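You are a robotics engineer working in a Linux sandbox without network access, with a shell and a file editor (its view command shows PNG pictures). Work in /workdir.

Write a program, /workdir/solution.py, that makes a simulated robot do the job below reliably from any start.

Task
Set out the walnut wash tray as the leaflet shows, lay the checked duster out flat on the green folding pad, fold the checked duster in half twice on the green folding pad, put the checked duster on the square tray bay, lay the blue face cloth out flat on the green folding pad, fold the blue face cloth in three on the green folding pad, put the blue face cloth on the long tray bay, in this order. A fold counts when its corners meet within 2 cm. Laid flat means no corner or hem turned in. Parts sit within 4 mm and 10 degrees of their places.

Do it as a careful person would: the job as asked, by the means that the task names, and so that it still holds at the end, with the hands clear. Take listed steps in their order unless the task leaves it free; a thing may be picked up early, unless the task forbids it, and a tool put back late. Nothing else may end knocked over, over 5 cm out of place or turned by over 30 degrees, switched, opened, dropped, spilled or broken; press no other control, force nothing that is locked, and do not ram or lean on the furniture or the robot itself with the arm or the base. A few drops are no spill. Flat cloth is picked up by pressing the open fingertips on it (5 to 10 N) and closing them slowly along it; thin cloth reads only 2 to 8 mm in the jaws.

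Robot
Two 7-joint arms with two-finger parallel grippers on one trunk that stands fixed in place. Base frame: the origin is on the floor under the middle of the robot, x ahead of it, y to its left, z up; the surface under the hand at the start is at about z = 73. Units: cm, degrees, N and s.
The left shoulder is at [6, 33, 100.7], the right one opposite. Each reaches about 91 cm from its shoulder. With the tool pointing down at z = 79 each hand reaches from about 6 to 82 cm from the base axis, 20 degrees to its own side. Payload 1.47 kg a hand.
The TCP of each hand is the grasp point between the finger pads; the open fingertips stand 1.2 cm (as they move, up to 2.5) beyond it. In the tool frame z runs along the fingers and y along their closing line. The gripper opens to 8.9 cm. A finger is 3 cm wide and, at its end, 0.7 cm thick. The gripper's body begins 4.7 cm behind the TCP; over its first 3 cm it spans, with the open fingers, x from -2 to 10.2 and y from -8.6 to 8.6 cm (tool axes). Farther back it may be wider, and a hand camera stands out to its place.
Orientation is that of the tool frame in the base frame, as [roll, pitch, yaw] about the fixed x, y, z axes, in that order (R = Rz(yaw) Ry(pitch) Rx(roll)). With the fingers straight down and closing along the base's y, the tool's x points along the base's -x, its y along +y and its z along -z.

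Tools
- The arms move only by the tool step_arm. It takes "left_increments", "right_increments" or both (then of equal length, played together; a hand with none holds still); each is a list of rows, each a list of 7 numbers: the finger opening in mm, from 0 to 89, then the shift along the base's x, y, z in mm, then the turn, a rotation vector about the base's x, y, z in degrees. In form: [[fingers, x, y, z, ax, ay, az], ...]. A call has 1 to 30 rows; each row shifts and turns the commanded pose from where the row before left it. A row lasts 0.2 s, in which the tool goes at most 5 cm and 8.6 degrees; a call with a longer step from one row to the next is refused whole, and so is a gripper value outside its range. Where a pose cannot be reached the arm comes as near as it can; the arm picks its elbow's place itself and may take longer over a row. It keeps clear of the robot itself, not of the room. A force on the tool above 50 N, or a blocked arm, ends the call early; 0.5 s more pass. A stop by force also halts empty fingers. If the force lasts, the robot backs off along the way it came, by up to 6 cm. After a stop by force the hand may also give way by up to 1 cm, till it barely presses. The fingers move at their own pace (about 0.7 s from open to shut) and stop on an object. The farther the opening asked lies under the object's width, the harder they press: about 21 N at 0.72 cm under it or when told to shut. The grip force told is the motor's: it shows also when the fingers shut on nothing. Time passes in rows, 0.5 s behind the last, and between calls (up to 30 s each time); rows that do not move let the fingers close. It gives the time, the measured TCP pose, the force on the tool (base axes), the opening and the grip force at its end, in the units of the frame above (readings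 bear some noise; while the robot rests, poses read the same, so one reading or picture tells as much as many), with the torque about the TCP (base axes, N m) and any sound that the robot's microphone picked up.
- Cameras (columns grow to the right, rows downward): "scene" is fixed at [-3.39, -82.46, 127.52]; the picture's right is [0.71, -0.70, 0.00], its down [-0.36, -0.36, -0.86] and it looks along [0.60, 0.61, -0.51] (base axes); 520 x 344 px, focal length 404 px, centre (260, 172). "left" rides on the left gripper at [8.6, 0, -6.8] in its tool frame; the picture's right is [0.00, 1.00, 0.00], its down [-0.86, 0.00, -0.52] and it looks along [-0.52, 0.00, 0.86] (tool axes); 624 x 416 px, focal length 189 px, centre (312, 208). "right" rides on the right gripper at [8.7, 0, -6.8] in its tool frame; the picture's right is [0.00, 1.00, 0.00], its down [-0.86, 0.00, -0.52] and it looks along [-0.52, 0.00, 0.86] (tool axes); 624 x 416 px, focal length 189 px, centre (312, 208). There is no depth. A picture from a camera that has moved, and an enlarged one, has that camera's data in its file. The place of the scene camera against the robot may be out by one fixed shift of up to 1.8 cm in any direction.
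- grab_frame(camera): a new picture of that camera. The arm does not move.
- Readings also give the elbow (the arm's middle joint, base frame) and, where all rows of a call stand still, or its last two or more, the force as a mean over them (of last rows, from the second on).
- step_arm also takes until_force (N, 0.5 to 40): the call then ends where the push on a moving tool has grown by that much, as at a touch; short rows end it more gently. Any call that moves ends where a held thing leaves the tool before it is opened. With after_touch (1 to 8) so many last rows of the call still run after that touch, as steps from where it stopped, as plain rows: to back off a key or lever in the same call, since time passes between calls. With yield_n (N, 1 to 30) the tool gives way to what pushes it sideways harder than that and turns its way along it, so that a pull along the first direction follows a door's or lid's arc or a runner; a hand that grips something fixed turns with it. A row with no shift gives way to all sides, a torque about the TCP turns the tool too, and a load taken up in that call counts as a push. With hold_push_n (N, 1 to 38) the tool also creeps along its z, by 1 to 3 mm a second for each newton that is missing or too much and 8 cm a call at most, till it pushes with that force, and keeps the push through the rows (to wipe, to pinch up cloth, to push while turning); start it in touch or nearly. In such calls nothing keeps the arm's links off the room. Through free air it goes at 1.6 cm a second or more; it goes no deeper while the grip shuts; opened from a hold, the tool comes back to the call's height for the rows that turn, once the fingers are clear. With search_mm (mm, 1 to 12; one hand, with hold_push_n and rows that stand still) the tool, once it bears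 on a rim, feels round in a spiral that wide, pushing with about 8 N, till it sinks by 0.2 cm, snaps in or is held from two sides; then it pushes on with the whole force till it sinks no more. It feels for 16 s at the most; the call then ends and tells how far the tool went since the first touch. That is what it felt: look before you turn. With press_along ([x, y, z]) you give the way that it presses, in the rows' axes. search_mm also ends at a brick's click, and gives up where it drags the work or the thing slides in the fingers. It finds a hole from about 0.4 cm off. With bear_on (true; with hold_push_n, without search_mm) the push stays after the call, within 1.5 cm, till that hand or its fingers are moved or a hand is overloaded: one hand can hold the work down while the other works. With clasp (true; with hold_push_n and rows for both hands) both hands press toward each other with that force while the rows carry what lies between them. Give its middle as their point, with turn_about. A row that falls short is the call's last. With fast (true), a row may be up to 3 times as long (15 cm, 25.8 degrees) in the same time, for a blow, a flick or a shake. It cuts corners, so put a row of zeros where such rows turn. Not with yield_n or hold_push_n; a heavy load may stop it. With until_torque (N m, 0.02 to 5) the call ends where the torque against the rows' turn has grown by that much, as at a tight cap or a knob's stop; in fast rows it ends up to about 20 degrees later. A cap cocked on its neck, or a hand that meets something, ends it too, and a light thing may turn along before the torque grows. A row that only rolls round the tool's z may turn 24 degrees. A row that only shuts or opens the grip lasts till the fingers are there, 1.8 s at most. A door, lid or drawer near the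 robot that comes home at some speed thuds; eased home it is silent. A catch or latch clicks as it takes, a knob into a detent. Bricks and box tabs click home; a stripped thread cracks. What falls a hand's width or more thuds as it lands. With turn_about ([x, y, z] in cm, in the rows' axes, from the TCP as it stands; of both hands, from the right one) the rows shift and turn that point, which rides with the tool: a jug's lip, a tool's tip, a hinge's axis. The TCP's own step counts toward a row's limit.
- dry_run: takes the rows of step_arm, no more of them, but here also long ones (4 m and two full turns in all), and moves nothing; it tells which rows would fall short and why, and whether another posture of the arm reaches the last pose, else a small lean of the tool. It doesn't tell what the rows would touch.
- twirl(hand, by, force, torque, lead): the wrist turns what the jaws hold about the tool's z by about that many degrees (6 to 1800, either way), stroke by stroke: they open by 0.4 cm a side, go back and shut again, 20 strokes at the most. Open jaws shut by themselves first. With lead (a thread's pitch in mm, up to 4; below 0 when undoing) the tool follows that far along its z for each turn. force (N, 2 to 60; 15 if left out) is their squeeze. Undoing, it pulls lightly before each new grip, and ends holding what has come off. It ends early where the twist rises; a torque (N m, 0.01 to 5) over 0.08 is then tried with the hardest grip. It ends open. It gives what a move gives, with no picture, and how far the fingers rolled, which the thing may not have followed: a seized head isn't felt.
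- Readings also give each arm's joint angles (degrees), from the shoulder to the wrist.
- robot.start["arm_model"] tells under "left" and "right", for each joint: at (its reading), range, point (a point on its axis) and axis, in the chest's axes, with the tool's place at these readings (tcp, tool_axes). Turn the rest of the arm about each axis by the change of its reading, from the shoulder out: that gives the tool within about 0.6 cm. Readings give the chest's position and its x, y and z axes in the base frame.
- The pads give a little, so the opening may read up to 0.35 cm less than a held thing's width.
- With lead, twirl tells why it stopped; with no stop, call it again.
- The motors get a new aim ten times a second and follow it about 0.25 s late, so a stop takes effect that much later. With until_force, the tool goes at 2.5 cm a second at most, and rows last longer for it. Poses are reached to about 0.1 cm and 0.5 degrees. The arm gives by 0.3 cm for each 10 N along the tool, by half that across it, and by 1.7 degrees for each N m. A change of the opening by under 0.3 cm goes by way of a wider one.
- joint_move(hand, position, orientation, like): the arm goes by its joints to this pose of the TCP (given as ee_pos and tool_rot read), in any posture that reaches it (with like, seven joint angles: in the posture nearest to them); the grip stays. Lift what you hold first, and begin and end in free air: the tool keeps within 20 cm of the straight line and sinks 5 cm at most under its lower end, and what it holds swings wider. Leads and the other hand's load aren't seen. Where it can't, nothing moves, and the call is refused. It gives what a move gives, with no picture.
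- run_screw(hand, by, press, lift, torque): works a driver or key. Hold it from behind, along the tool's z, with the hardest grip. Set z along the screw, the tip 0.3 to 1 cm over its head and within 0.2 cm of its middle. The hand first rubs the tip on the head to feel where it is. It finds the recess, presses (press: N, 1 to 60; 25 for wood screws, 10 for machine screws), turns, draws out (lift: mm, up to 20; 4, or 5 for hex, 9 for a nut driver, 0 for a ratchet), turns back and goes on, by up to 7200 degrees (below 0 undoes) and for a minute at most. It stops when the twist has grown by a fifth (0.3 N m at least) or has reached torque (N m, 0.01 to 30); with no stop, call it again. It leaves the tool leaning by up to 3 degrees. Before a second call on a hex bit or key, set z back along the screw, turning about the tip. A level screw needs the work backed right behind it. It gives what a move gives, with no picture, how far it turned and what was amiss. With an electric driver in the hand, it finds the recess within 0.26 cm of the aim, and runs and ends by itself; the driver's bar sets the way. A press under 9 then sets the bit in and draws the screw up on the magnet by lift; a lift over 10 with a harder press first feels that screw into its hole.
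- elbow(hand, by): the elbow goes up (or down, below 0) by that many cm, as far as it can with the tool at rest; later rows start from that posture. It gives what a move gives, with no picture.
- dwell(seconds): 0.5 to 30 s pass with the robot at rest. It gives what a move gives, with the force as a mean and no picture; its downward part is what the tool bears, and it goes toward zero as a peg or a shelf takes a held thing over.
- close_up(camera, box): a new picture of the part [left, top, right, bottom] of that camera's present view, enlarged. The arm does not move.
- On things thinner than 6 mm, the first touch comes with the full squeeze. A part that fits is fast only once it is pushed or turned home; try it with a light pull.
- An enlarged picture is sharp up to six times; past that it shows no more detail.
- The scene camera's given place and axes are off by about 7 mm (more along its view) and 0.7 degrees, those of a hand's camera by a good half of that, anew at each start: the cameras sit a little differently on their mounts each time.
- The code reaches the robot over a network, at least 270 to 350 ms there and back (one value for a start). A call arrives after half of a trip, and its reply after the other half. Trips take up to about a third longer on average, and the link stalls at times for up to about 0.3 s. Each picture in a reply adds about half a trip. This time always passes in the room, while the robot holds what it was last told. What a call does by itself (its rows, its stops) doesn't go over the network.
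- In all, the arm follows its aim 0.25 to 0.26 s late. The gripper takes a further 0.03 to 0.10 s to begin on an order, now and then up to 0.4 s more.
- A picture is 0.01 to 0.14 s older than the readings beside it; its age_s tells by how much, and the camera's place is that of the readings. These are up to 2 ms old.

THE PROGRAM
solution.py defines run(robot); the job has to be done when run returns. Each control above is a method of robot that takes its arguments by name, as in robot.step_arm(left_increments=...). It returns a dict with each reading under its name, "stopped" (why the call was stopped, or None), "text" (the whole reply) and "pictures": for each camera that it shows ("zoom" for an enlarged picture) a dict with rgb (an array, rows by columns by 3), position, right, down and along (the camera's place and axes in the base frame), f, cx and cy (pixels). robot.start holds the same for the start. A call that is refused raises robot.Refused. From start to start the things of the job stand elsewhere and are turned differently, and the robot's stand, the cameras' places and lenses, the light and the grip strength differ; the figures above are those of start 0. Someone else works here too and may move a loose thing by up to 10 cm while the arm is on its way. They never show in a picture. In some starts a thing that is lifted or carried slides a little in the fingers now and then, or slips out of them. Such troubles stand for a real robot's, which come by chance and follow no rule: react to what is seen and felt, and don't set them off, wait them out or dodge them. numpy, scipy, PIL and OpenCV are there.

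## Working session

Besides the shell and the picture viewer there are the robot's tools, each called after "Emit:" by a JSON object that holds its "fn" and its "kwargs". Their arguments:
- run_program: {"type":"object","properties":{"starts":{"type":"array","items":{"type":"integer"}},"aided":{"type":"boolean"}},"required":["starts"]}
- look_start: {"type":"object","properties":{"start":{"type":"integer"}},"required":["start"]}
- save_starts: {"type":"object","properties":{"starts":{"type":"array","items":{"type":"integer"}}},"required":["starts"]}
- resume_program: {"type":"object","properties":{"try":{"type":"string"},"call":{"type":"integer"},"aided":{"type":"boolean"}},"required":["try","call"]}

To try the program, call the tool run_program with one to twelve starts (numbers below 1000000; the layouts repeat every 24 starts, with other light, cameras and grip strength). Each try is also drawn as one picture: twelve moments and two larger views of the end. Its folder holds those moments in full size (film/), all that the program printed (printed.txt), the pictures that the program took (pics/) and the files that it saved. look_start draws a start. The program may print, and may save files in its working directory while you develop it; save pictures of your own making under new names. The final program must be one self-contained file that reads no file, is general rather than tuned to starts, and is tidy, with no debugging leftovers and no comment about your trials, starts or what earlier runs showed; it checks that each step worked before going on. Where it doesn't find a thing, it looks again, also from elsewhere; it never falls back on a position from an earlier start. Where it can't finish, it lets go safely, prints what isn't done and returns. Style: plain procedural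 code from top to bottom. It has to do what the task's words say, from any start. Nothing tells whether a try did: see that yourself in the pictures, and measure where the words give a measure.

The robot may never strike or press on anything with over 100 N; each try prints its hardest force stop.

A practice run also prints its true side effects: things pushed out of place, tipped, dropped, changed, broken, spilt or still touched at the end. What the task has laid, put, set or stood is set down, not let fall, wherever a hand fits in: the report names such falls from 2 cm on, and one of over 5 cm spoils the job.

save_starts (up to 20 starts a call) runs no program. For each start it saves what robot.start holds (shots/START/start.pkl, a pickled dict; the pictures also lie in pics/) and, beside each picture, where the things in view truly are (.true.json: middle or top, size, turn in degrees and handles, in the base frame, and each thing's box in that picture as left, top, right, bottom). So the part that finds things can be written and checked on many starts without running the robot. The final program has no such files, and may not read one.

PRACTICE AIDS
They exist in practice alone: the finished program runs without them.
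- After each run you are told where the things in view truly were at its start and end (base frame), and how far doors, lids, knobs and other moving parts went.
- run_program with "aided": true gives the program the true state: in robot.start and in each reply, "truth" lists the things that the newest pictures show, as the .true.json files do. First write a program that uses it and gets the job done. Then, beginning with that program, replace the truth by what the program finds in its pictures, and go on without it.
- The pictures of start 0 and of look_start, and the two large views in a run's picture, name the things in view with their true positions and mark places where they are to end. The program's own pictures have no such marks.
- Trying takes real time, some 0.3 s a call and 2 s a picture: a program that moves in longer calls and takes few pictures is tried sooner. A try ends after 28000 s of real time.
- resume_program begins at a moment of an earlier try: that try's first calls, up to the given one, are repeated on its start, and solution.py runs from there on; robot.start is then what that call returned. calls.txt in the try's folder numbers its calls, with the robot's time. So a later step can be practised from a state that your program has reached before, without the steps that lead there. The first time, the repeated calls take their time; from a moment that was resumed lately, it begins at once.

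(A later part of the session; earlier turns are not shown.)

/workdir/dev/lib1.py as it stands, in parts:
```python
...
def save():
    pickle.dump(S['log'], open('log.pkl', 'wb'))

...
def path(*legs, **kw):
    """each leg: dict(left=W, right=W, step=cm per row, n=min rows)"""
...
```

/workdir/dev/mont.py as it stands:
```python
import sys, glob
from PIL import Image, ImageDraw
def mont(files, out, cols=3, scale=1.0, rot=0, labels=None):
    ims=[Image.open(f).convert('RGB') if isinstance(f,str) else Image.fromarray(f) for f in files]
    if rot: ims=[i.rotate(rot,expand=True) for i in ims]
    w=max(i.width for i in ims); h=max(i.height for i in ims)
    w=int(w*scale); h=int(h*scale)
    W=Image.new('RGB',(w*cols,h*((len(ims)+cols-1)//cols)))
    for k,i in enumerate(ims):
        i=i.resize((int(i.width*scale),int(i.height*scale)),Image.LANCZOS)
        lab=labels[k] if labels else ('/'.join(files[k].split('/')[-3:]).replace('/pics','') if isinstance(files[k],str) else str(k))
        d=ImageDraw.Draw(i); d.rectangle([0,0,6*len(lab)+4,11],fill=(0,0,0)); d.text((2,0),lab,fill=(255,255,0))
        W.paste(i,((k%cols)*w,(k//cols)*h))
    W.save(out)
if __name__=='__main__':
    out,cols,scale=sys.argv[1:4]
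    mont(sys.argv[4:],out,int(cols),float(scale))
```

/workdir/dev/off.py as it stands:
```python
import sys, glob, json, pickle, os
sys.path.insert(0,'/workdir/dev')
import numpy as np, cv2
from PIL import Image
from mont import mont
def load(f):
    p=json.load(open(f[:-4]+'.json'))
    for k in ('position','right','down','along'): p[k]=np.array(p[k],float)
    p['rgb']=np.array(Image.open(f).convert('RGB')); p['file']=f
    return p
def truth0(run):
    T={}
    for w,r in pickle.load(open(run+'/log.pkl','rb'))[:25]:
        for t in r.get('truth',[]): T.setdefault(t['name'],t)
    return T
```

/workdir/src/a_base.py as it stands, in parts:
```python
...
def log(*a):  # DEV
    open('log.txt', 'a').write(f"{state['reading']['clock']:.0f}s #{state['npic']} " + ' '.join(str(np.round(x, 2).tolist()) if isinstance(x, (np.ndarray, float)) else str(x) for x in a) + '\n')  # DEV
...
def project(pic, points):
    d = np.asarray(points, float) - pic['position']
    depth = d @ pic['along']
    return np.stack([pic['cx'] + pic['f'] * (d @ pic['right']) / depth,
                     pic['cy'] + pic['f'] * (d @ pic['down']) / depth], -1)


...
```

```bash
cd /workdir; cat src/x_exp1.py; cat dev/mm.py; cat dev/tray.py
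```

```text
LAY={0: [44.28, 13.46, 100.36, 39.15, -24.67, 106.24], 1: [42.33, 18.68, 101.1, 35.23, -60.4, 101.43], 2: [43.9, 34.62, 105.88, 40.7, -53.02, 106.68], 3: [36.87, 13.17, 107.6, 33.26, -62.38, 98.76], 4: [43.78, 15.01, 105.75, 40.8, -21.86, 107.69], 5: [47.48, 15.26, 97.05, 35.02, -60.63, 101.34], 6: [43.8, 14.95, 99.72, 45.74, -28.57, 103.9], 7: [41.11, 21.31, 105.96, 46.68, -64.76, 99.88], 8: [47.51, 27.54, 101.84, 46.99, -64.39, 105.39], 9: [49.18, 11.56, 97.78, 33.22, -62.4, 101.9], 10: [39.55, 24.02, 104.21, 54.38, -8.93, 99.73], 11: [39.86, 23.5, 103.84, 44.79, -11.66, 104.46], 12: [56.92, 31.8, 99.68, 61.31, -19.17, 97.56], 13: [49.37, 20.31, 97.17, 35.26, -60.37, 105.53], 14: [41.62, 20.23, 104.04, 44.39, -67.52, 103.49], 15: [44.69, 38.35, 101.82, 50.25, -59.56, 100.51], 16: [49.24, 33.67, 97.41, 45.59, -8.03, 102.76], 17: [42.21, 19.03, 101.82, 47.09, -28.04, 102.4], 18: [48.66, 21.99, 97.19, 47.34, -63.94, 100.98], 19: [47.95, 32.76, 102.8, 38.91, -55.88, 104.99], 20: [45.0, 10.72, 98.35, 43.37, -28.65, 102.9], 21: [42.51, 18.3, 106.47, 35.38, -60.23, 101.67], 22: [38.8, 25.25, 105.68, 59.81, -21.16, 97.55], 23: [47.71, 23.99, 97.42, 49.21, -22.22, 98.74]}
def layout():
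    v=np.array(state['robot'].start['left_ee_pos']+state['robot'].start['right_ee_pos']); return min(LAY,key=lambda k:np.linalg.norm(v-LAY[k]))
def peek(hands=('left',)):
    for h in hands: close_up(h, place(h)+2*axes(h)[:,2], 4.5)
Y=np.array([0.,1.])
VAR={'A':(45,2.7),'B':(45,1.2),'C':(30,0.8),'D':(40,1.7)}
def relay(cloth, ends, normal, v):
    pad,size=state['pad'][:2],CLOTH_SIZE[cloth]
    opening,inset=VAR[v]; way=unit(ends[1]-ends[0]); side_in=2.6 if v=='D' else 1.8
    G={h:e-inset*normal-SIDE[h]*side_in*way for h,e in zip(('right','left'),ends)}
    span=norm(G['left']-G['right']); off={h:(-90*SIDE[h] if v=='D' else 0) for h in HANDS}
    pinch({h:(G[h],OUTWARD[h]+heading(way)-90+off[h]) for h in HANDS},opening)
    ahead=np.array([np.sign(normal[0]),0.])
    def pose(xy,z,sp=span): return {h:goal(at(xy+SIDE[h]*sp/2*Y,z),OUTWARD[h]+off[h],(0,0)) for h in HANDS}
    move({h:goal(place(h)+4*UP-at(2*normal,0)) for h in HANDS}); peek(); tell('lift '+v)
    if not all(holds_cloth(h) for h in HANDS): raise Trouble('pinch failed '+v)
    hold={'A':4.5,'B':2.2,'C':1.6,'D':2}[v]
    end=pad+ahead*(size/2-hold)
    move(pose(pad,PAD_Z+size+3),*draw_down(pose,end+ahead*(3 if v=='A' else 1),ahead,size-hold+2))
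    if not all(holds_cloth(h) for h in HANDS): raise Trouble('slipped '+v)
    if v=='A': move({**pose(end+2*ahead,PAD_Z+TIP+2),'step':1.5},{**pose(end,PAD_Z+TIP+0.5),'step':1})
    elif v=='D': move({**pose(end,PAD_Z+TIP+2),'step':1.5},{**pose(end,PAD_Z+TIP+0.5,span-3),'step':1})
    else: move({**pose(end,PAD_Z+TIP+0.4),'step':1})
    peek()
    if v in 'AD':
        sh={h:(2.3*ahead if v=='A' else SIDE[h]*1.5*Y) for h in HANDS}
        move({**{h:goal() for h in HANDS},'rows':2},{**{h:goal(place(h)+at(sh[h],0),grip=opening) for h in HANDS},'rows':6,'ease':True},hold_push_n=4)
    else:
        move({**{h:goal(place(h)+at(ahead*1.5,0),grip=opening) for h in HANDS},'rows':6,'ease':True})
    peek()
    move({h:goal(place(h)+8*UP) for h in HANDS})
    return -ahead[0]

def frame(line):
    q=quadrangle(line); k=int(np.argmin(q[:,0]+q[:,1])); return np.roll(q,-k,0)   # near right, far right, far left, near left

def lift_fold(cloth,q,part,whole):
    pad,size=state['pad'][:2],CLOTH_SIZE[cloth]
    r=q[0]+(q[1]-q[0])*part; l=q[3]+(q[2]-q[3])*part; way=unit(l-r); ahead=-left_of(way)
    G={'left':l-1.8*way,'right':r+1.8*way}; span=norm(G['left']-G['right']); mid=(l+r)/2
    pinch({h:(G[h],OUTWARD[h]+heading(way)-90) for h in HANDS},40)
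    length=size*part
    move({**abreast(mid,PAD_Z+length+2.5,span,way),'step':2}); peek(); picture('left'); tell('lifted')
    if whole:
        end=pad+[length/2-2,0]; ahead=np.array([1.,0]); way=Y
        move(*draw_down(lambda xy,z:abreast(xy,z,span,way),end,ahead,length+0.5,3))
    else:
        end=mid+ahead*(2*length-1.5)
        move({**abreast(mid+ahead*(length-1),PAD_Z+length+1.5,span,way),'step':2},{**abreast(end-2*ahead,PAD_Z+TIP+3,span,way,-15*ahead),'step':2})
    move({**abreast(end,PAD_Z+TIP+0.3,span,way,-45*ahead),'step':1}); peek()
    move({**{h:goal(grip=22) for h in HANDS},'rows':4,'ease':True},{**{h:goal(place(h)+at(3*ahead,3)) for h in HANDS},'step':1.5}); peek()
    move({h:goal(place(h)+6*UP) for h in HANDS})

def over_fold(cloth,q,far,travel,v):
    opening,inset=VAR[v]
    r,l=(q[1],q[2]) if far else (q[0],q[3]); way=unit(l-r); ahead=left_of(way)*(1 if far else -1)
    G={'left':l-1.8*way+inset*ahead,'right':r+1.8*way+inset*ahead}; span=norm(G['left']-G['right']); mid=(l+r)/2
    pinch({h:(G[h],OUTWARD[h]+heading(way)-90) for h in HANDS},opening)
    legs=[]
    R=travel/2
    for a in (30,60,90,120,150,180):
        t=math.radians(a); lean=-ahead*55*max(0,a-60)/120
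        tip=at(mid+ahead*(R-(R-1.5)*math.cos(t)),PAD_Z+0.9+0.8*(R-1.5)*math.sin(t))
        p=tip-2.0*tool_axes([0,*lean])[:,2]+0.5*UP
        legs.append({**abreast(p[:2],p[2],span,way,lean),'step':2})
    move(*legs[:3]); peek(); move(*legs[3:]); peek(); tell('over')
    move({**{h:goal(grip=22) for h in HANDS},'rows':4,'ease':True},{**{h:goal(place(h)+at(3*ahead,2.5)) for h in HANDS},'step':1.5}); peek()
    move({h:goal(place(h)+6*UP) for h in HANDS})

def second_fold(q,opening,force):
    pad=state['pad'][:2]; mid=q.mean(0); way=unit(q[2]+q[3]-q[0]-q[1]); h='left'
    pinch({h:(mid,yaw_to_close_along(h,mid,way,180))},opening,force)
    move({h:goal(at(mid,PAD_Z+17)),'step':2}); peek(); close_up('right',at(mid,82),12); tell('lifted2')
    end=pad+5*Y
    move(*draw_down(lambda xy,z:{h:goal(at(xy,z),180,(0,0))},end,Y,14.5,3),{h:goal(at(end,PAD_Z+TIP+0.6),180,-45*Y),'step':1}); peek()
    move({h:goal(grip=28),'rows':4,'ease':True},{h:goal(place(h)+at(3*Y,3)),'step':1.5},{h:goal(place(h)+at(3*Y,9))})

def run(robot):
    begin(robot)
    n=layout(); cloth=DUSTER if n%2==0 else FACE_CLOTH; size=CLOTH_SIZE[cloth]
    try:
        get_ready(); tell('ready')
        pad=state['pad'][:2]
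        move({'left':viewpoint(at(pad+[2,24],PAD_Z),38,180)})
        line=outline(picture('left'),cloth,74)
        facing=0; passes=0; flat=False
        for attempt in range(8):
            try:
                hem=best_hem(cloth,line,facing) if attempt and area(line)>0.55*size**2 else None
                if hem:
                    v='ABCD'[(n//2+passes)%4]; passes+=1; log('RELAY',v)
                    facing=relay(cloth,*hem,v)
                else:
                    log('HEAP'); pick_up_heap(cloth,line); take_opposite_corners(cloth,'left'); take_neighbouring_corner(cloth); facing=1
            except Trouble as e:
                log('TROUBLE',e); put_down_anyhow()
            line=look_at_pad(cloth)
            q=quadrangle(line)
            flat=side_lengths(q).min()>size-1.5 and corner_gaps(line,q).max()<1.0
            if (passes>=2 and flat) or passes>=4 or state['reading']['clock']>400: break
        if area(line)>0.85*size**2:
            m=(n//2)%3; log('FOLD',m)
            if cloth==DUSTER:
                if m<2: lift_fold(cloth,frame(line),0.5,True)
                else: over_fold(cloth,frame(line),True,size,'BC'[n//6%2])
                line=look_at_pad(cloth)
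                second_fold(frame(line),(45,70)[n//2%2],9); look_at_pad(cloth)
            elif m==0:
                lift_fold(cloth,frame(line),1/3,False); look_at_pad(cloth)
            else:
                over_fold(cloth,frame(line),True,size*2/3,'BC'[m-1]); line=look_at_pad(cloth)
                over_fold(cloth,frame(line),False,size*2/3,'BC'[m-1]); look_at_pad(cloth)
    except Exception as e:
        import traceback; log(traceback.format_exc()[-400:])
    tell('end'); pickle.dump(state['replies'],open('log.pkl','wb'))
#!/usr/bin/env python3
"""mm.py cols scale run:idx,idx,a-b ...   (indices count the pngs of a run; negative from the end)"""
import sys,glob,os
sys.path.insert(0,'/workdir/dev')
from mont import mont
out='/workdir/dev/m.png'
if os.path.exists(out): os.remove(out)
fs=[]
for a in sys.argv[3:]:
    if a.endswith('.png'):
        if os.path.exists(a): fs.append(a)
        continue
    run,ix=a.split(':'); r,s=run.split('/')
    F=sorted(glob.glob(f'/workdir/runs/{int(r):03d}_start{s}/pics/*.png'),key=lambda f:(int(os.path.basename(f).split('_')[0]),f))
    for i in ix.split(','):
        if '~' in i: a,b=i.split('~'); fs+=F[int(a):int(b) if b else None]
        elif -len(F)<=int(i)<len(F): fs.append(F[int(i)])
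mont(fs,out,int(sys.argv[1]),float(sys.argv[2]))
import sys; sys.path.insert(0,'/workdir/dev'); sys.path.insert(0,'/workdir')
import os; os.chdir('/tmp')
from off import *
import solution as s
s.state.update(reading={'clock':0},npic=0)
def cal(run,h):
    pics=[load(f) for f in sorted(glob.glob(run+f'/pics/*_{h}.png'))[1:4]]
    for p in pics: p['rgb']=p['rgb'].astype(np.float32)
    pad=s.rough_pad(pics[0])
    grid = np.array([s.at(pad[:2] + [x, y], 73.3) for x in range(-10, 11, 2) for y in range(-10, 11, 2)])
    gain = s.PAD_COLOUR / [np.nanmedian(s.sample(pics[0], pics[0]['rgb'][..., k], grid)) for k in range(3)]
    pics=[dict(p,rgb=(p['rgb']*gain).astype(np.float32)) for p in pics]
    m,pd=s.fit_mount(pics,pad)
    return gain,m,pd
def dev(f,gain,m):
    p=load(f); p['rgb']=(p['rgb']*gain).astype(np.float32); return s.remounted(p,m)
def ortho(p,c,hx,hy,z,res=0.05):
    X,Y=np.meshgrid(c[0]+hx-(np.arange(int(2*hx/res))+.5)*res,c[1]+hy-(np.arange(int(2*hy/res))+.5)*res,indexing='ij')
    uv=(s.project(p,np.dstack([X,Y,np.full_like(X,z)]))-0.5).astype(np.float32)
    return cv2.remap(p['rgb'],uv[...,0],uv[...,1],cv2.INTER_LINEAR)
if __name__=='__main__':
    acc=[]
    for run in sorted(glob.glob('/workdir/runs/008*')):
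        if not os.path.exists(run+'/log.pkl'): continue
        T=truth0(run); P=np.array(T['green folding pad']['top'])
        g,m,pd=cal(run,'right')
        p=dev(sorted(glob.glob(run+'/pics/*_zoom.png'))[0],g,m)
        acc.append(ortho(p,pd[:2]+[0,-36],17,17,74.8,0.04))
    A=np.mean(acc,0); im=(A*1.4).clip(0,255).astype(np.uint8)
    for k in range(-16,17,2):
        u=int((17-k)/0.04); cv2.line(im,(u,0),(u,12),(0,0,255),1); cv2.line(im,(0,u),(12,u),(0,0,255),1)
        cv2.putText(im,str(k),(u-8,24),0,0.35,(0,0,255)); cv2.putText(im,str(k),(14,u+4),0,0.35,(0,0,255))
    Image.fromarray(im).save('/workdir/dev/m.png')
    G=np.log(A[...,0]+5); t=17-(np.arange(G.shape[0])+.5)*0.04
    from scipy.signal import find_peaks
    def peaks(prof):
        d=np.gradient(s.gaussian_filter1d(prof,1.5)); k,_=find_peaks(abs(d),height=0.008); return [(round(float(t[i]),2),round(float(d[i]*100),1)) for i in k]
    def band(a,b): return (t>a)&(t<b)
    for a,b in ((11,13),(5,6.5),(-6,-4)): print('along y at x',a,b,peaks(G[band(a,b)].mean(0)))
    for a,b in ((11.5,13),(5.5,7),(-0.5,1),(-10,-8)): print('along x at y',a,b,peaks(G[:,band(a,b)].mean(1)))
```

```bash
cd /workdir; cat dev/off.py dev/mont.py; ls shots/0 shots/0/pics; python3 -c "
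import json
d=json.load(open('shots/0/pics/000_scene.true.json'))
print(json.dumps(d)[:3500])
"; ls runs/008_start8/pics | head -30; python3 dev/mm.py 2 1.0 8/8:7,8,10,15
```

```text
import sys, glob, json, pickle, os
sys.path.insert(0,'/workdir/dev')
import numpy as np, cv2
from PIL import Image
from mont import mont
def load(f):
    p=json.load(open(f[:-4]+'.json'))
    for k in ('position','right','down','along'): p[k]=np.array(p[k],float)
    p['rgb']=np.array(Image.open(f).convert('RGB')); p['file']=f
    return p
def truth0(run):
    T={}
    for w,r in pickle.load(open(run+'/log.pkl','rb'))[:25]:
        for t in r.get('truth',[]): T.setdefault(t['name'],t)
    return T
import sys, glob
from PIL import Image, ImageDraw
def mont(files, out, cols=3, scale=1.0, rot=0, labels=None):
    ims=[Image.open(f).convert('RGB') if isinstance(f,str) else Image.fromarray(f) for f in files]
    if rot: ims=[i.rotate(rot,expand=True) for i in ims]
    w=max(i.width for i in ims); h=max(i.height for i in ims)
    w=int(w*scale); h=int(h*scale)
    W=Image.new('RGB',(w*cols,h*((len(ims)+cols-1)//cols)))
    for k,i in enumerate(ims):
        i=i.resize((int(i.width*scale),int(i.height*scale)),Image.LANCZOS)
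        lab=labels[k] if labels else ('/'.join(files[k].split('/')[-3:]).replace('/pics','') if isinstance(files[k],str) else str(k))
        d=ImageDraw.Draw(i); d.rectangle([0,0,6*len(lab)+4,11],fill=(0,0,0)); d.text((2,0),lab,fill=(255,255,0))
        W.paste(i,((k%cols)*w,(k//cols)*h))
    W.save(out)
if __name__=='__main__':
    out,cols,scale=sys.argv[1:4]
    mont(sys.argv[4:],out,int(cols),float(scale))
shots/0:
pics
start.pkl

shots/0/pics:
000_left.json
000_left.png
000_left.true.json
000_right.json
000_right.png
000_right.true.json
000_scene.json
000_scene.png
000_scene.true.json
{"time_s": 0.0, "things": [{"name": "white soap dish", "centre": [74.2, -0.9, 74.2], "size": [9.0, 5.6, 2.4], "yaw": -75.0, "tilt": 0, "foot_top_z": [73.0, 75.4], "box": [238, 130, 270, 148]}, {"name": "lilac guest soap", "centre": [70.5, 12.4, 74.2], "size": [7.0, 4.0, 2.4], "yaw": 88.0, "tilt": 0, "foot_top_z": [73.0, 75.4], "box": [206, 122, 228, 137]}, {"name": "teal tooth mug", "centre": [73.8, -13.5, 77.2], "size": [5.5, 5.5, 8.5], "yaw": -121.0, "tilt": 0, "foot_top_z": [73.0, 81.5], "box": [274, 125, 295, 161]}, {"name": "green shampoo bottle", "centre": [72.5, -29.0, 76.6], "size": [3.0, 3.0, 7.2], "yaw": -93.0, "tilt": 0, "foot_top_z": [73.0, 80.2], "box": [319, 152, 332, 181]}, {"name": "orange shower gel bottle", "centre": [74.1, -38.0, 76.6], "size": [3.0, 3.0, 7.2], "yaw": 12.0, "tilt": 0, "foot_top_z": [73.0, 80.2], "box": [352, 162, 367, 192]}, {"name": "pink lotion bottle", "centre": [71.8, -22.5, 76.6], "size": [3.0, 3.0, 7.2], "yaw": 65.0, "tilt": 0, "foot_top_z": [73.0, 80.2], "box": [298, 145, 310, 173]}, {"name": "checked duster", "centre": [43.1, 19.0, 74.8], "corners": [[34.4, 12.9, 73.1], [45.2, 12.2, 74.3], [48.0, 27.3, 75.3], [39.5, 26.9, 73.8]], "top_z": 78.8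, "box": [101, 133, 153, 172]}, {"name": "green folding pad", "top": [50.5, -11.5, 73.3], "size": [34.0, 34.0], "yaw": 90.0}, {"name": "square tray bay", "top": [44.3, -41.2, 73.6], "size": [17.4, 17.4], "yaw": 90.0}, {"name": "blue face cloth", "centre": [63.1, 24.0, 75.3], "corners": [[58.1, 17.8, 73.3], [66.7, 18.0, 75.2], [65.8, 32.5, 73.9], [60.3, 32.2, 74.6]], "top_z": 78.9, "box": [155, 109, 196, 139]}, {"name": "long tray bay", "top": [50.5, -56.6, 73.6], "size": [11.8, 29.9], "yaw": 90.0}, {"name": "walnut wash tray", "centre": [50.5, -47.5, 73.9], "size": [31.6, 31.5, 1.8], "yaw": -90.0, "tilt": 0, "foot_top_z": [73.0, 74.8], "box": [220, 186, 445, 344]}]}
000_left.json
000_left.png
000_right.json
000_right.png
000_scene.json
000_scene.png
004_right.json
004_right.png
007_right.json
007_right.png
009_right.json
009_right.png
012_right.json
012_right.png
013_zoom.json
013_zoom.png
014_zoom.json
014_zoom.png
016_right.json
016_right.png
017_zoom.json
017_zoom.png
021_left.json
021_left.png
024_left.json
024_left.png
026_left.json
026_left.png
029_left.json
029_left.png
```

View /workdir/dev/m.png

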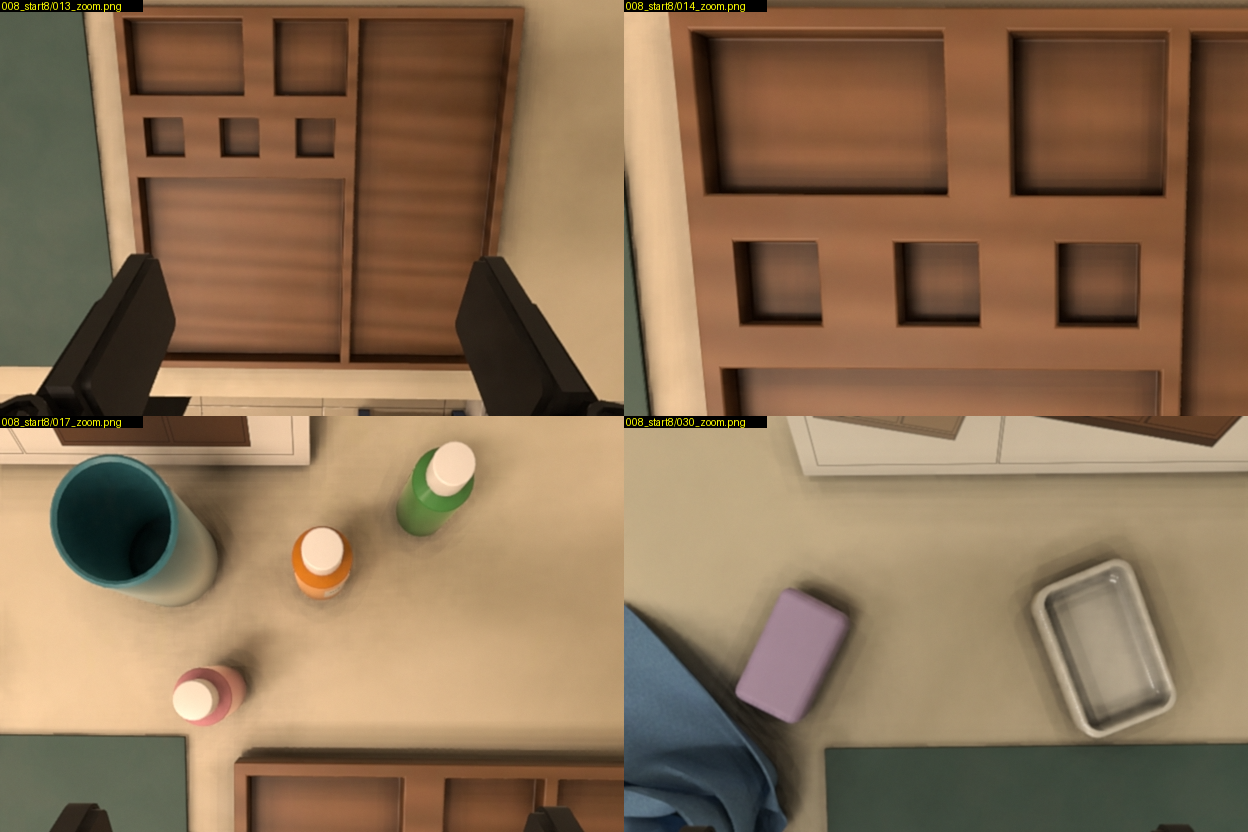

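View /workdir/start0/pics/000_scene.png

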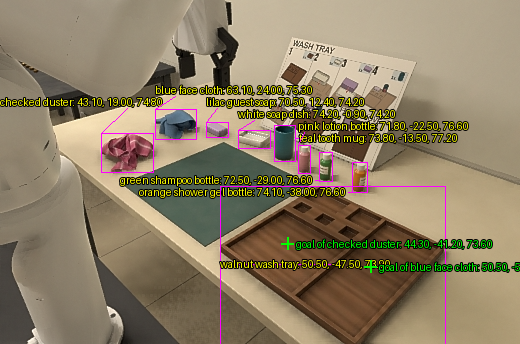

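```bash
cd /workdir; cat > dev/lay.py <<'E'
import json,glob,numpy as np,cv2,pickle
from PIL import Image
COL={'white soap dish':(255,255,255),'lilac guest soap':(200,150,220),'teal tooth mug':(0,160,170),'green shampoo bottle':(0,220,0),'orange shower gel bottle':(255,140,0),'pink lotion bottle':(255,110,160)}
def things(n):
    T={}
    for f in glob.glob(f'/workdir/shots/{n}/pics/*.true.json'):
        for t in json.load(open(f))['things']: T[t['name']]=t
    return T
if __name__=='__main__':
  W=np.zeros((6*230,4*390,3),np.uint8)+60
  for n in range(24):
    T=things(n); ox,oy=(n%4)*390,(n//4)*230
    def px(p): return (int(ox+(55-p[1])*3),int(oy+(92-p[0])*3))
    for k,t in T.items():
        if 'corners' in t:
            cv2.polylines(W,[np.array([px(c) for c in t['corners']])],True,(255,0,0) if 'dust' in k else (60,120,255),1); continue
        c=t.get('centre',t.get('top')); s=t['size']
        if 'bottle' in k or 'mug' in k: cv2.circle(W,px(c),int(s[0]*1.5),COL[k],-1); continue
        a=np.radians(t['yaw']); u=np.array([np.cos(a),np.sin(a)]); v=np.array([-u[1],u[0]])
        q=np.array([px(np.array(c[:2])+i*u*s[0]/2+j*v*s[1]/2) for i,j in ((1,1),(1,-1),(-1,-1),(-1,1))])
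        if k in COL: cv2.fillPoly(W,[q],COL[k])
        else: cv2.polylines(W,[q],True,(150,150,100),1)
    P=T['green folding pad']['top']
    cv2.line(W,px((P[0]+35,P[1]+15)),px((P[0]+35,P[1]-21)),(200,200,200),1)
    for y in (33,-33): cv2.ellipse(W,px((6,y)),(int(66*3),int(66*3)),0,250,290,(110,110,110),1)
    cv2.putText(W,f'{n} P{P[:2]}',(ox+4,oy+14),0,0.45,(255,255,0))
    print(n,P[:2],[(k.split()[0][:2],*t['centre'][:2],int(t['yaw'])) if k.split()[0] in('white','lilac') else (k.split()[0][:2],*t['centre'][:2]) for k,t in T.items() if k in COL])
  Image.fromarray(W).save('/workdir/dev/m.png')
E
python3 dev/lay.py | tr -d "'" | cut -c1-200
```

```text
0 [50.5, -11.5] [(wh, 74.2, -0.9, -75), (li, 70.5, 12.4, 88), (te, 73.8, -13.5), (gr, 72.5, -29.0), (or, 74.1, -38.0), (pi, 71.8, -22.5)]
1 [50.5, -1.5] [(wh, 74.7, 0.9, -101), (li, 73.0, 21.9, 25), (te, 76.5, -12.9), (gr, 70.5, -25.4), (or, 70.1, -36.2), (pi, 80.8, -29.3)]
2 [40.5, 8.5] [(wh, 68.3, 12.1, -98), (li, 62.5, 27.7, 56), (te, 66.5, -12.3), (gr, 65.5, -20.2), (or, 61.4, -5.0), (pi, 65.6, 3.7)]
3 [45.5, -6.5] [(wh, 71.1, -2.7, -87), (li, 70.3, 11.3, 56), (te, 68.9, -14.0), (gr, 69.6, -42.3), (or, 70.7, -26.9), (pi, 75.4, -37.0)]
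4 [45.5, -1.5] [(wh, 68.6, 9.7, 95), (li, 70.3, -6.7, 148), (te, 71.3, -29.8), (gr, 67.8, -20.2), (or, 67.0, -39.1), (pi, 73.1, 1.2)]
5 [40.5, -1.5] [(wh, 63.7, -1.0, -78), (li, 64.8, 14.9, -172), (te, 64.5, -15.6), (gr, 67.9, -23.6), (or, 59.9, -36.1), (pi, 71.8, -34.2)]
6 [40.5, -6.5] [(wh, 64.3, -10.0, 43), (li, 64.3, 14.9, 59), (te, 70.3, -34.8), (gr, 59.6, -46.0), (or, 62.0, -34.5), (pi, 63.5, -25.3)]
7 [45.5, 3.5] [(wh, 70.5, 9.1, 20), (li, 72.4, 22.7, -38), (te, 72.5, -7.2), (gr, 67.2, -22.6), (or, 70.0, -39.1), (pi, 66.6, -16.7)]
8 [45.5, 3.5] [(wh, 68.2, 4.1, -159), (li, 68.0, 21.8, 152), (te, 73.0, -12.9), (gr, 75.9, -27.5), (or, 72.3, -21.7), (pi, 65.3, -15.8)]
9 [40.5, -6.5] [(wh, 64.0, -3.2, -88), (li, 65.4, 14.7, -119), (te, 64.0, -14.0), (gr, 64.8, -28.9), (or, 60.8, -21.3), (pi, 65.4, -41.3)]
10 [45.5, 8.5] [(wh, 69.2, 15.5, -91), (li, 68.0, 28.4, -153), (te, 68.7, 5.6), (gr, 65.4, -18.7), (or, 67.2, -8.0), (pi, 71.5, -22.2)]
11 [40.5, 8.5] [(wh, 65.4, 15.7, 30), (li, 64.9, 26.6, -21), (te, 68.0, 0.2), (gr, 63.5, -16.7), (or, 67.6, -27.8), (pi, 66.9, -8.4)]
12 [50.5, -1.5] [(wh, 76.2, 3.2, -67), (li, 76.2, 17.0, 43), (te, 77.1, -10.6), (gr, 73.1, -41.7), (or, 75.4, -25.6), (pi, 70.1, -5.6)]
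13 [50.5, -1.5] [(wh, 76.6, 3.3, -87), (li, 81.2, 22.6, 16), (te, 73.5, -8.8), (gr, 70.9, -20.0), (or, 72.8, -41.6), (pi, 75.5, -27.1)]
14 [50.5, -1.5] [(wh, 74.2, 4.4, -113), (li, 75.4, 16.3, 169), (te, 74.2, -10.6), (gr, 77.3, -26.3), (or, 69.6, -25.8), (pi, 67.4, 18.5)]
15 [50.5, 8.5] [(wh, 74.0, 14.0, -99), (li, 74.9, 30.2, -43), (te, 72.7, 2.6), (gr, 70.3, -13.8), (or, 69.8, -5.9), (pi, 77.5, -11.1)]
16 [40.5, 8.5] [(wh, 68.4, 10.1, 90), (li, 60.2, 11.5, -99), (te, 61.2, -1.8), (gr, 63.3, 22.8), (or, 68.1, -3.9), (pi, 61.7, -23.9)]
17 [45.5, -6.5] [(wh, 69.6, -1.7, 0), (li, 71.6, 7.9, -128), (te, 69.8, -14.4), (gr, 68.1, -32.2), (or, 70.5, -22.8), (pi, 69.5, -41.0)]
18 [45.5, 3.5] [(wh, 71.1, 6.3, -164), (li, 70.9, 21.4, 61), (te, 72.7, -4.7), (gr, 75.0, -11.7), (or, 66.7, -24.6), (pi, 73.7, -31.9)]
19 [45.5, 3.5] [(wh, 68.2, 0.9, -165), (li, 67.9, 26.4, -59), (te, 71.0, 15.2), (gr, 73.9, -27.3), (or, 72.1, -13.6), (pi, 65.1, -16.4)]
20 [45.5, -6.5] [(wh, 71.6, -3.2, -62), (li, 67.7, -26.6, 172), (te, 67.6, -35.3), (gr, 75.0, -21.9), (or, 76.7, -36.9), (pi, 71.8, -15.3)]
21 [40.5, -1.5] [(wh, 66.4, 2.7, -96), (li, 66.3, 16.1, 11), (te, 67.4, -12.1), (gr, 66.7, -27.2), (or, 74.1, -34.6), (pi, 57.0, 17.1)]
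22 [50.5, 3.5] [(wh, 75.2, 8.2, -83), (li, 75.4, 18.2, -156), (te, 76.7, -2.0), (gr, 77.5, -31.7), (or, 70.9, -9.1), (pi, 70.7, -16.5)]
23 [40.5, -1.5] [(wh, 62.8, 10.8, 98), (li, 65.9, 26.6, 82), (te, 66.6, -7.1), (gr, 60.3, -31.7), (or, 62.6, -22.1), (pi, 65.7, -14.1)]
```

View /workdir/dev/m.png

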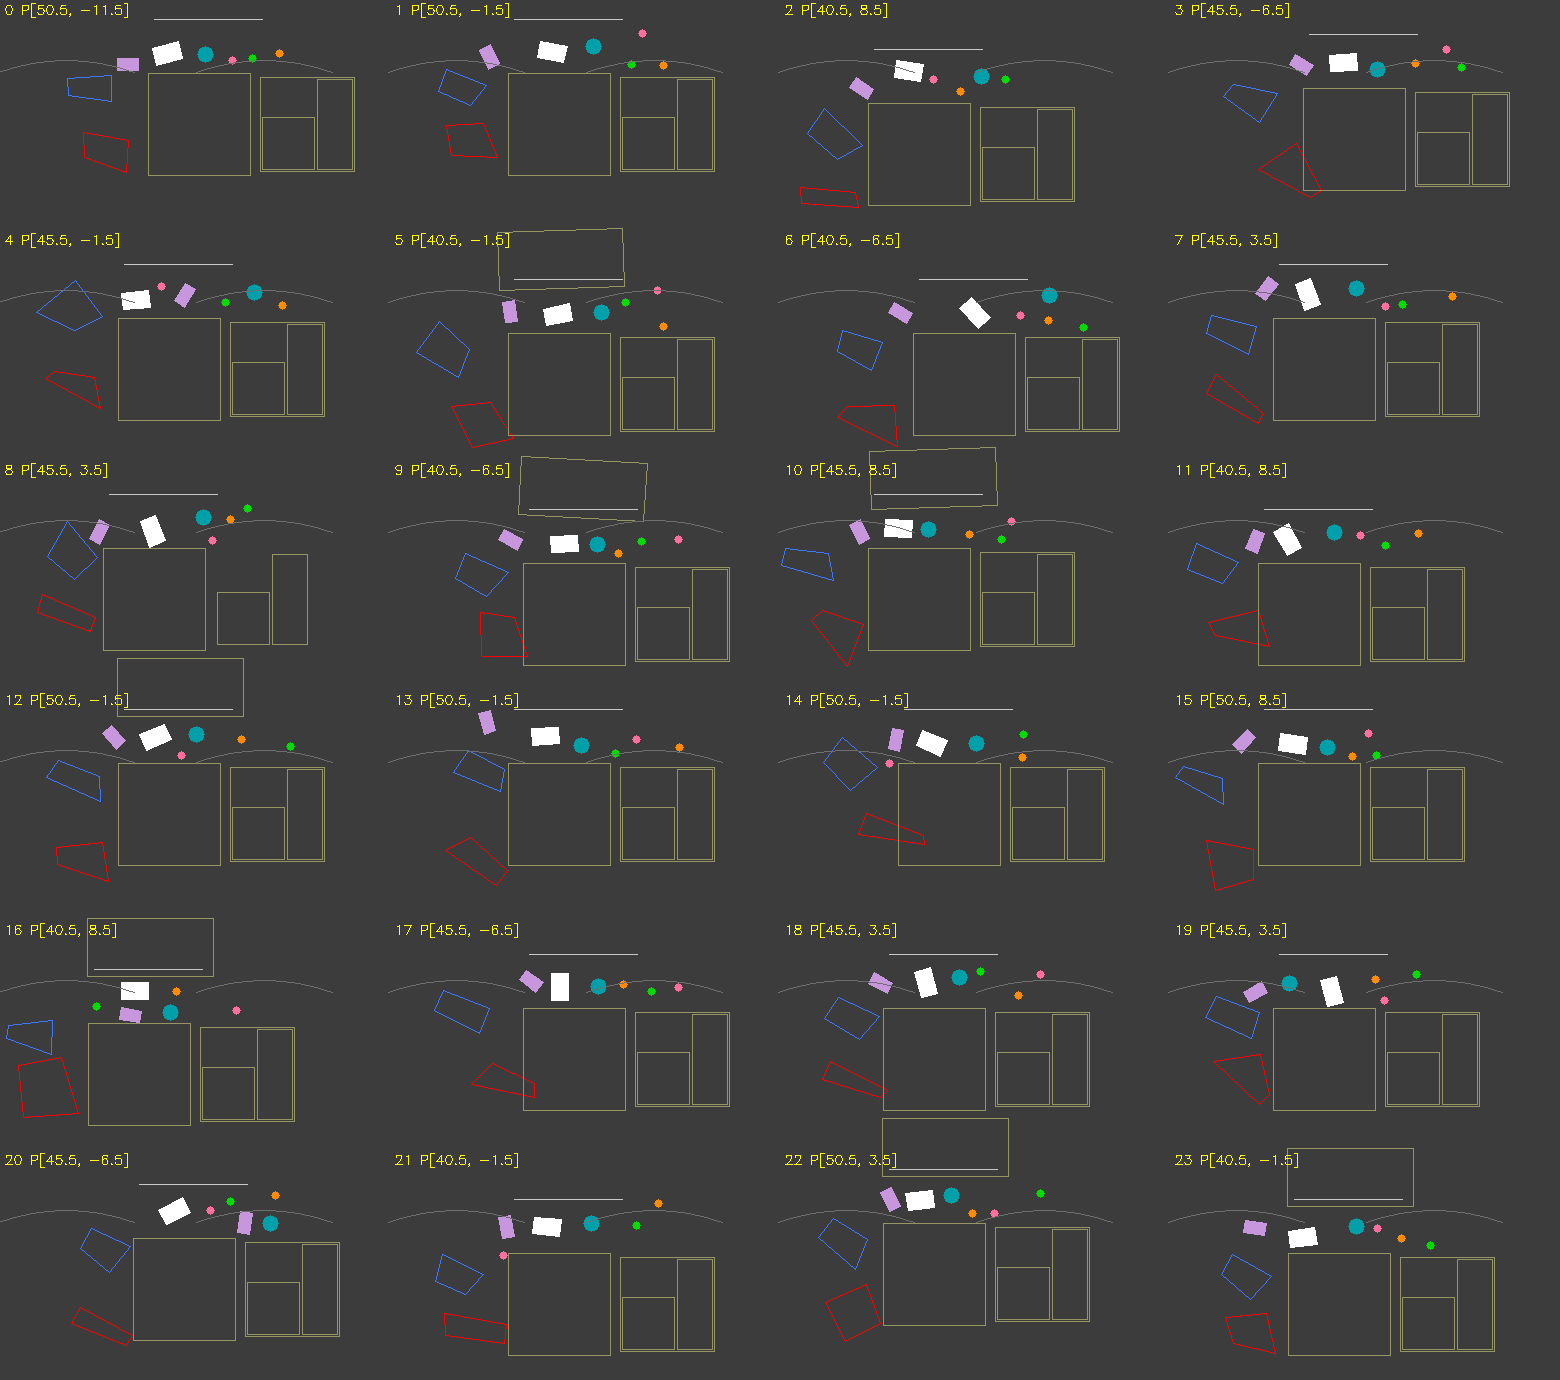

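```bash
cd /workdir; grep -h mount runs/010*/log.txt | cut -c1-130 | head -24; cat src/x_grip.py; ls runs/011_start0/pics | grep png; ls -la dev/*.png
```

```text
24s #7 mount [0.14, 0.48, -0.05, -0.26, 0.29, -0.17, -0.36, 50.53, -11.43, 0.18, 73.28] [157, 110, 127] 0.01
42s #10 mount [-0.11, -0.28, 0.48, -0.0, 0.14, -0.19, -0.28, 50.54, -11.34, 0.1, 73.13] [160, 112, 128] 0.01
26s #7 mount [-0.14, -0.19, 0.07, -0.29, 0.23, -0.16, -0.14, 50.53, -1.47, -0.1, 73.17] [159, 112, 127] 0.01
43s #10 mount [-0.11, 0.14, 0.49, -0.0, 0.03, 0.11, -0.23, 50.69, -1.48, 0.27, 73.13] [160, 111, 126] 0.01
25s #7 mount [-0.24, 0.35, 0.06, -0.34, 0.04, -0.13, -0.47, 45.46, 8.51, 0.05, 73.22] [156, 110, 125] 0.01
43s #10 mount [-0.1, 0.29, -0.35, 0.13, 0.23, -0.22, -0.33, 45.46, 8.64, 0.03, 73.2] [156, 112, 126] 0.01
25s #7 mount [0.03, -0.04, -0.41, -0.46, 0.03, -0.19, -0.39, 40.53, 8.42, -0.01, 73.12] [143, 96, 113] 0.01
44s #10 mount [-0.19, 0.23, 0.67, 0.29, 0.07, -0.23, -0.95, 40.7, 8.46, 0.1, 73.13] [144, 94, 112] 0.01
19s #7 mount [-0.04, -0.03, -0.45, 0.06, 0.25, -0.22, -0.54, 40.47, 8.49, 0.14, 73.23] [159, 114, 126] 0.01
36s #10 mount [0.19, 0.14, 0.08, 0.36, 0.09, 0.1, -1.0, 40.59, 8.53, -0.03, 73.14] [156, 112, 126] 0.01
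24s #7 mount [0.25, -0.44, 0.21, 0.35, 0.38, 0.11, -0.74, 45.48, -6.45, 0.01, 73.18] [136, 89, 113] 0.01
41s #10 mount [-0.06, -0.17, 0.24, -0.12, -0.41, 0.08, -0.4, 45.61, -6.38, -0.13, 73.18] [136, 88, 103] 0.02
23s #7 mount [-0.17, -0.16, 0.06, -0.22, 0.07, -0.17, -0.79, 45.47, -1.44, -0.02, 73.2] [159, 112, 128] 0.01
40s #10 mount [-0.28, -0.3, 0.22, -0.37, 0.49, -0.16, -0.56, 45.6, -1.48, -0.11, 73.11] [159, 112, 128] 0.01
23s #7 mount [-0.29, -0.35, 0.41, -0.13, -0.05, -0.0, -0.02, 40.5, -1.43, -0.09, 73.23] [157, 109, 127] 0.02
40s #10 mount [0.0, -0.23, -0.65, 0.18, -0.16, 0.31, -0.94, 40.63, -1.42, -0.04, 73.12] [157, 111, 125] 0.01
25s #7 mount [0.37, -0.52, -0.34, 0.28, -0.12, 0.16, -0.13, 40.51, -6.47, -0.0, 73.25] [159, 114, 128] 0.01
41s #10 mount [-0.18, -0.11, 0.13, 0.23, 0.67, 0.19, -0.32, 40.39, -6.52, -0.02, 73.15] [159, 112, 127] 0.01
24s #7 mount [-0.16, -0.17, 1.33, -0.08, 0.54, -0.14, -0.18, 45.53, 3.45, -0.04, 73.2] [160, 110, 129] 0.02
41s #10 mount [-0.21, -0.09, -0.69, 0.45, 0.0, 0.05, -0.9, 45.61, 3.33, -0.12, 73.31] [156, 114, 129] 0.02
24s #7 mount [0.1, -0.35, 0.24, -0.17, -0.13, 0.23, -0.22, 45.56, 3.5, -0.0, 73.11] [160, 88, 127] 0.01
42s #10 mount [-0.04, 0.13, 0.26, -0.4, -0.43, -0.26, -0.59, 45.58, 3.36, -0.12, 73.14] [158, 111, 127] 0.01
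25s #7 mount [0.03, -0.05, 0.46, 0.69, 0.13, 0.04, -0.39, 40.47, -6.48, 0.19, 73.2] [148, 98, 115] 0.01
41s #10 mount [0.01, 0.24, 0.51, -0.1, -0.1, -0.17, -0.7, 40.37, -6.46, 0.15, 73.16] [148, 99, 115] 0.01
def run(robot):
    begin(robot)
    move({h: goal([38, 38 * SIDE[h], 104], lean=(0, 0), grip=89) for h in HANDS})
    move({h: goal(yaw=OUTWARD[h]) for h in HANDS})
    move({'left':goal([45,14,99],270,(0,-59)),'right':goal([45,-16,89],90)})
    for yaw,g in ((90,89),(90,45),(90,0),(180,45)):
        move({'right':goal(yaw=yaw,grip=g),'rows':5}); close_up('left',place('right')+[0,0,9],16); tell('g')
    pickle.dump(state['replies'],open('log.pkl','wb'))
000_left.png
000_right.png
000_scene.png
008_zoom.png
010_zoom.png
012_zoom.png
015_zoom.png
-rw-r--r-- 1 agent agent   41208 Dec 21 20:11 dev/m.png
-rw-r--r-- 1 agent agent 2718102 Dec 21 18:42 dev/m2.png
-rw-r--r-- 1 agent agent 3490101 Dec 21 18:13 dev/m_right0.png
-rw-r--r-- 1 agent agent 3466268 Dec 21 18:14 dev/m_right1.png
-rw-r--r-- 1 agent agent 2886843 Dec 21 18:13 dev/m_scene0.png
-rw-r--r-- 1 agent agent 2758474 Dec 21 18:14 dev/m_scene1.png
```

```bash
cd /workdir; cat > /tmp/g.py <<'E'
import sys; sys.path.insert(0,'/workdir/dev')
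from tray import *
run='/workdir/runs/011_start0'
R=pickle.load(open(run+'/log.pkl','rb')) if os.path.exists(run+'/log.pkl') else None
fs=sorted(glob.glob(run+'/pics/*_zoom.png'))
for f in fs:
    p=load(f); print(f[-14:],p['position'].round(1),p['along'].round(2),p['f'])
print(open(run+'/calls.txt').read()[-900:])
E
python3 /tmp/g.py
```

```text
s/008_zoom.png [44.9 24.2 95.2] [ 0.   -1.   -0.01] 520.3
s/010_zoom.png [44.9 24.2 95.2] [ 0.   -1.   -0.01] 520.3
s/012_zoom.png [44.9 24.2 95.2] [ 0.   -1.   -0.01] 518.0
s/015_zoom.png [44.9 24.2 95.2] [ 0.   -1.   -0.01] 518.0
1 2.7 s step_arm
2 10.3 s step_arm
3 11.9 s step_arm
4 15.1 s step_arm
5 17.6 s step_arm
6 17.9 s close_up
7 19.9 s step_arm
8 20.3 s close_up
9 22.3 s step_arm
10 22.6 s close_up
11 26.0 s step_arm
12 26.3 s close_up
```

```bash
cd /workdir; cat runs/010_start1/pics/$(ls runs/010_start1/pics | grep right.json | sed -n 2p); echo; python3 - <<'E'
import pickle,numpy as np
s=pickle.load(open('shots/1/start.pkl','rb'))
p=s['pictures']['right']; print({k:v for k,v in p.items() if k!='rgb'})
print({k:v for k,v in s.items() if k not in('pictures','arm_model','text')})
E
cat > /tmp/g.py <<'E'
import sys; sys.path.insert(0,'/workdir/dev')
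from tray import *
run='/workdir/runs/011_start0'
fs=sorted(glob.glob(run+'/pics/*_zoom.png'))
ims=[]
for f in fs:
    p=load(f); res=0.04
    X,Z=np.meshgrid(45-12+(np.arange(600)+.5)*res,89+13-(np.arange(425)+.5)*res)
    uv=(s.project(p,np.dstack([X,np.full_like(X,-16),Z]))-0.5).astype(np.float32)
    im=cv2.remap(p['rgb'],uv[...,0],uv[...,1],cv2.INTER_CUBIC); im=(255*(im/255.)**0.6).astype(np.uint8)
    for k in range(-12,13,2): u=int((k+12)/res); cv2.line(im,(u,0),(u,424),(0,200,255) if k==0 else (0,120,255),1); cv2.putText(im,str(k),(u+2,420),0,0.35,(255,0,0))
    for k in range(-4,13,2): v=int((13-k)/res); cv2.line(im,(0,v),(599,v),(0,120,255),1); cv2.putText(im,str(k),(2,v-2),0,0.35,(255,0,0))
    ims.append(im)
mont(ims,'/workdir/dev/m.png',2,1.0)
E
python3 /tmp/g.py
```

```text
{"position": [50.59, -4.38, 109.25], "right": [-1.0, -0.0048, 0.0002], "down": [-0.0045, 0.9597, 0.2809], "along": [-0.0015, 0.2809, -0.9597], "f": 189.3, "cx": 312.0, "cy": 208.0, "age_s": 0.128}
{'position': array([ 26.69, -60.43, 108.15]), 'right': array([-5.e-04,  1.e+00,  6.e-04]), 'down': array([8.557e-01, 1.000e-04, 5.175e-01]), 'along': array([ 5.175e-01,  7.000e-04, -8.557e-01]), 'f': 189.3, 'cx': 312.0, 'cy': 208.0, 'age_s': 0.121}
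{'stopped': None, 'clock': 0.0, 'left_ee_pos': [42.33, 18.68, 101.1], 'left_tool_rot': [180.0, 0.0, -180.0], 'left_wrist_force': [0.4, 1.1, -0.5], 'left_wrist_torque': [0.0, -0.03, 0.02], 'left_width': 8.87, 'left_grasp_force': 0.2, 'left_joint angles': [38.5, -17.3, -15.1, 126.7, -4.7, 70.1, -154.3], 'left_elbow': [3.65, 36.51, 130.26], 'right_ee_pos': [35.23, -60.4, 101.43], 'right_tool_rot': [-180.0, 0.0, -180.0], 'right_wrist_force': [0.8, -1.1, 0.3], 'right_wrist_torque': [-0.02, 0.02, 0.0], 'right_width': 8.89, 'right_grasp_force': 0.0, 'right_joint angles': [-39.7, -14.8, -3.2, 124.5, -0.9, 70.3, 137.6], 'right_elbow': [3.88, -31.87, 130.27], 'chest position': [-0.01, 0.01, 100.7], 'chest axes': [[1.0, 0.0004, 0.0], [-0.0004, 1.0, 0.0], [0.0, 0.0, 1.0]]}
```

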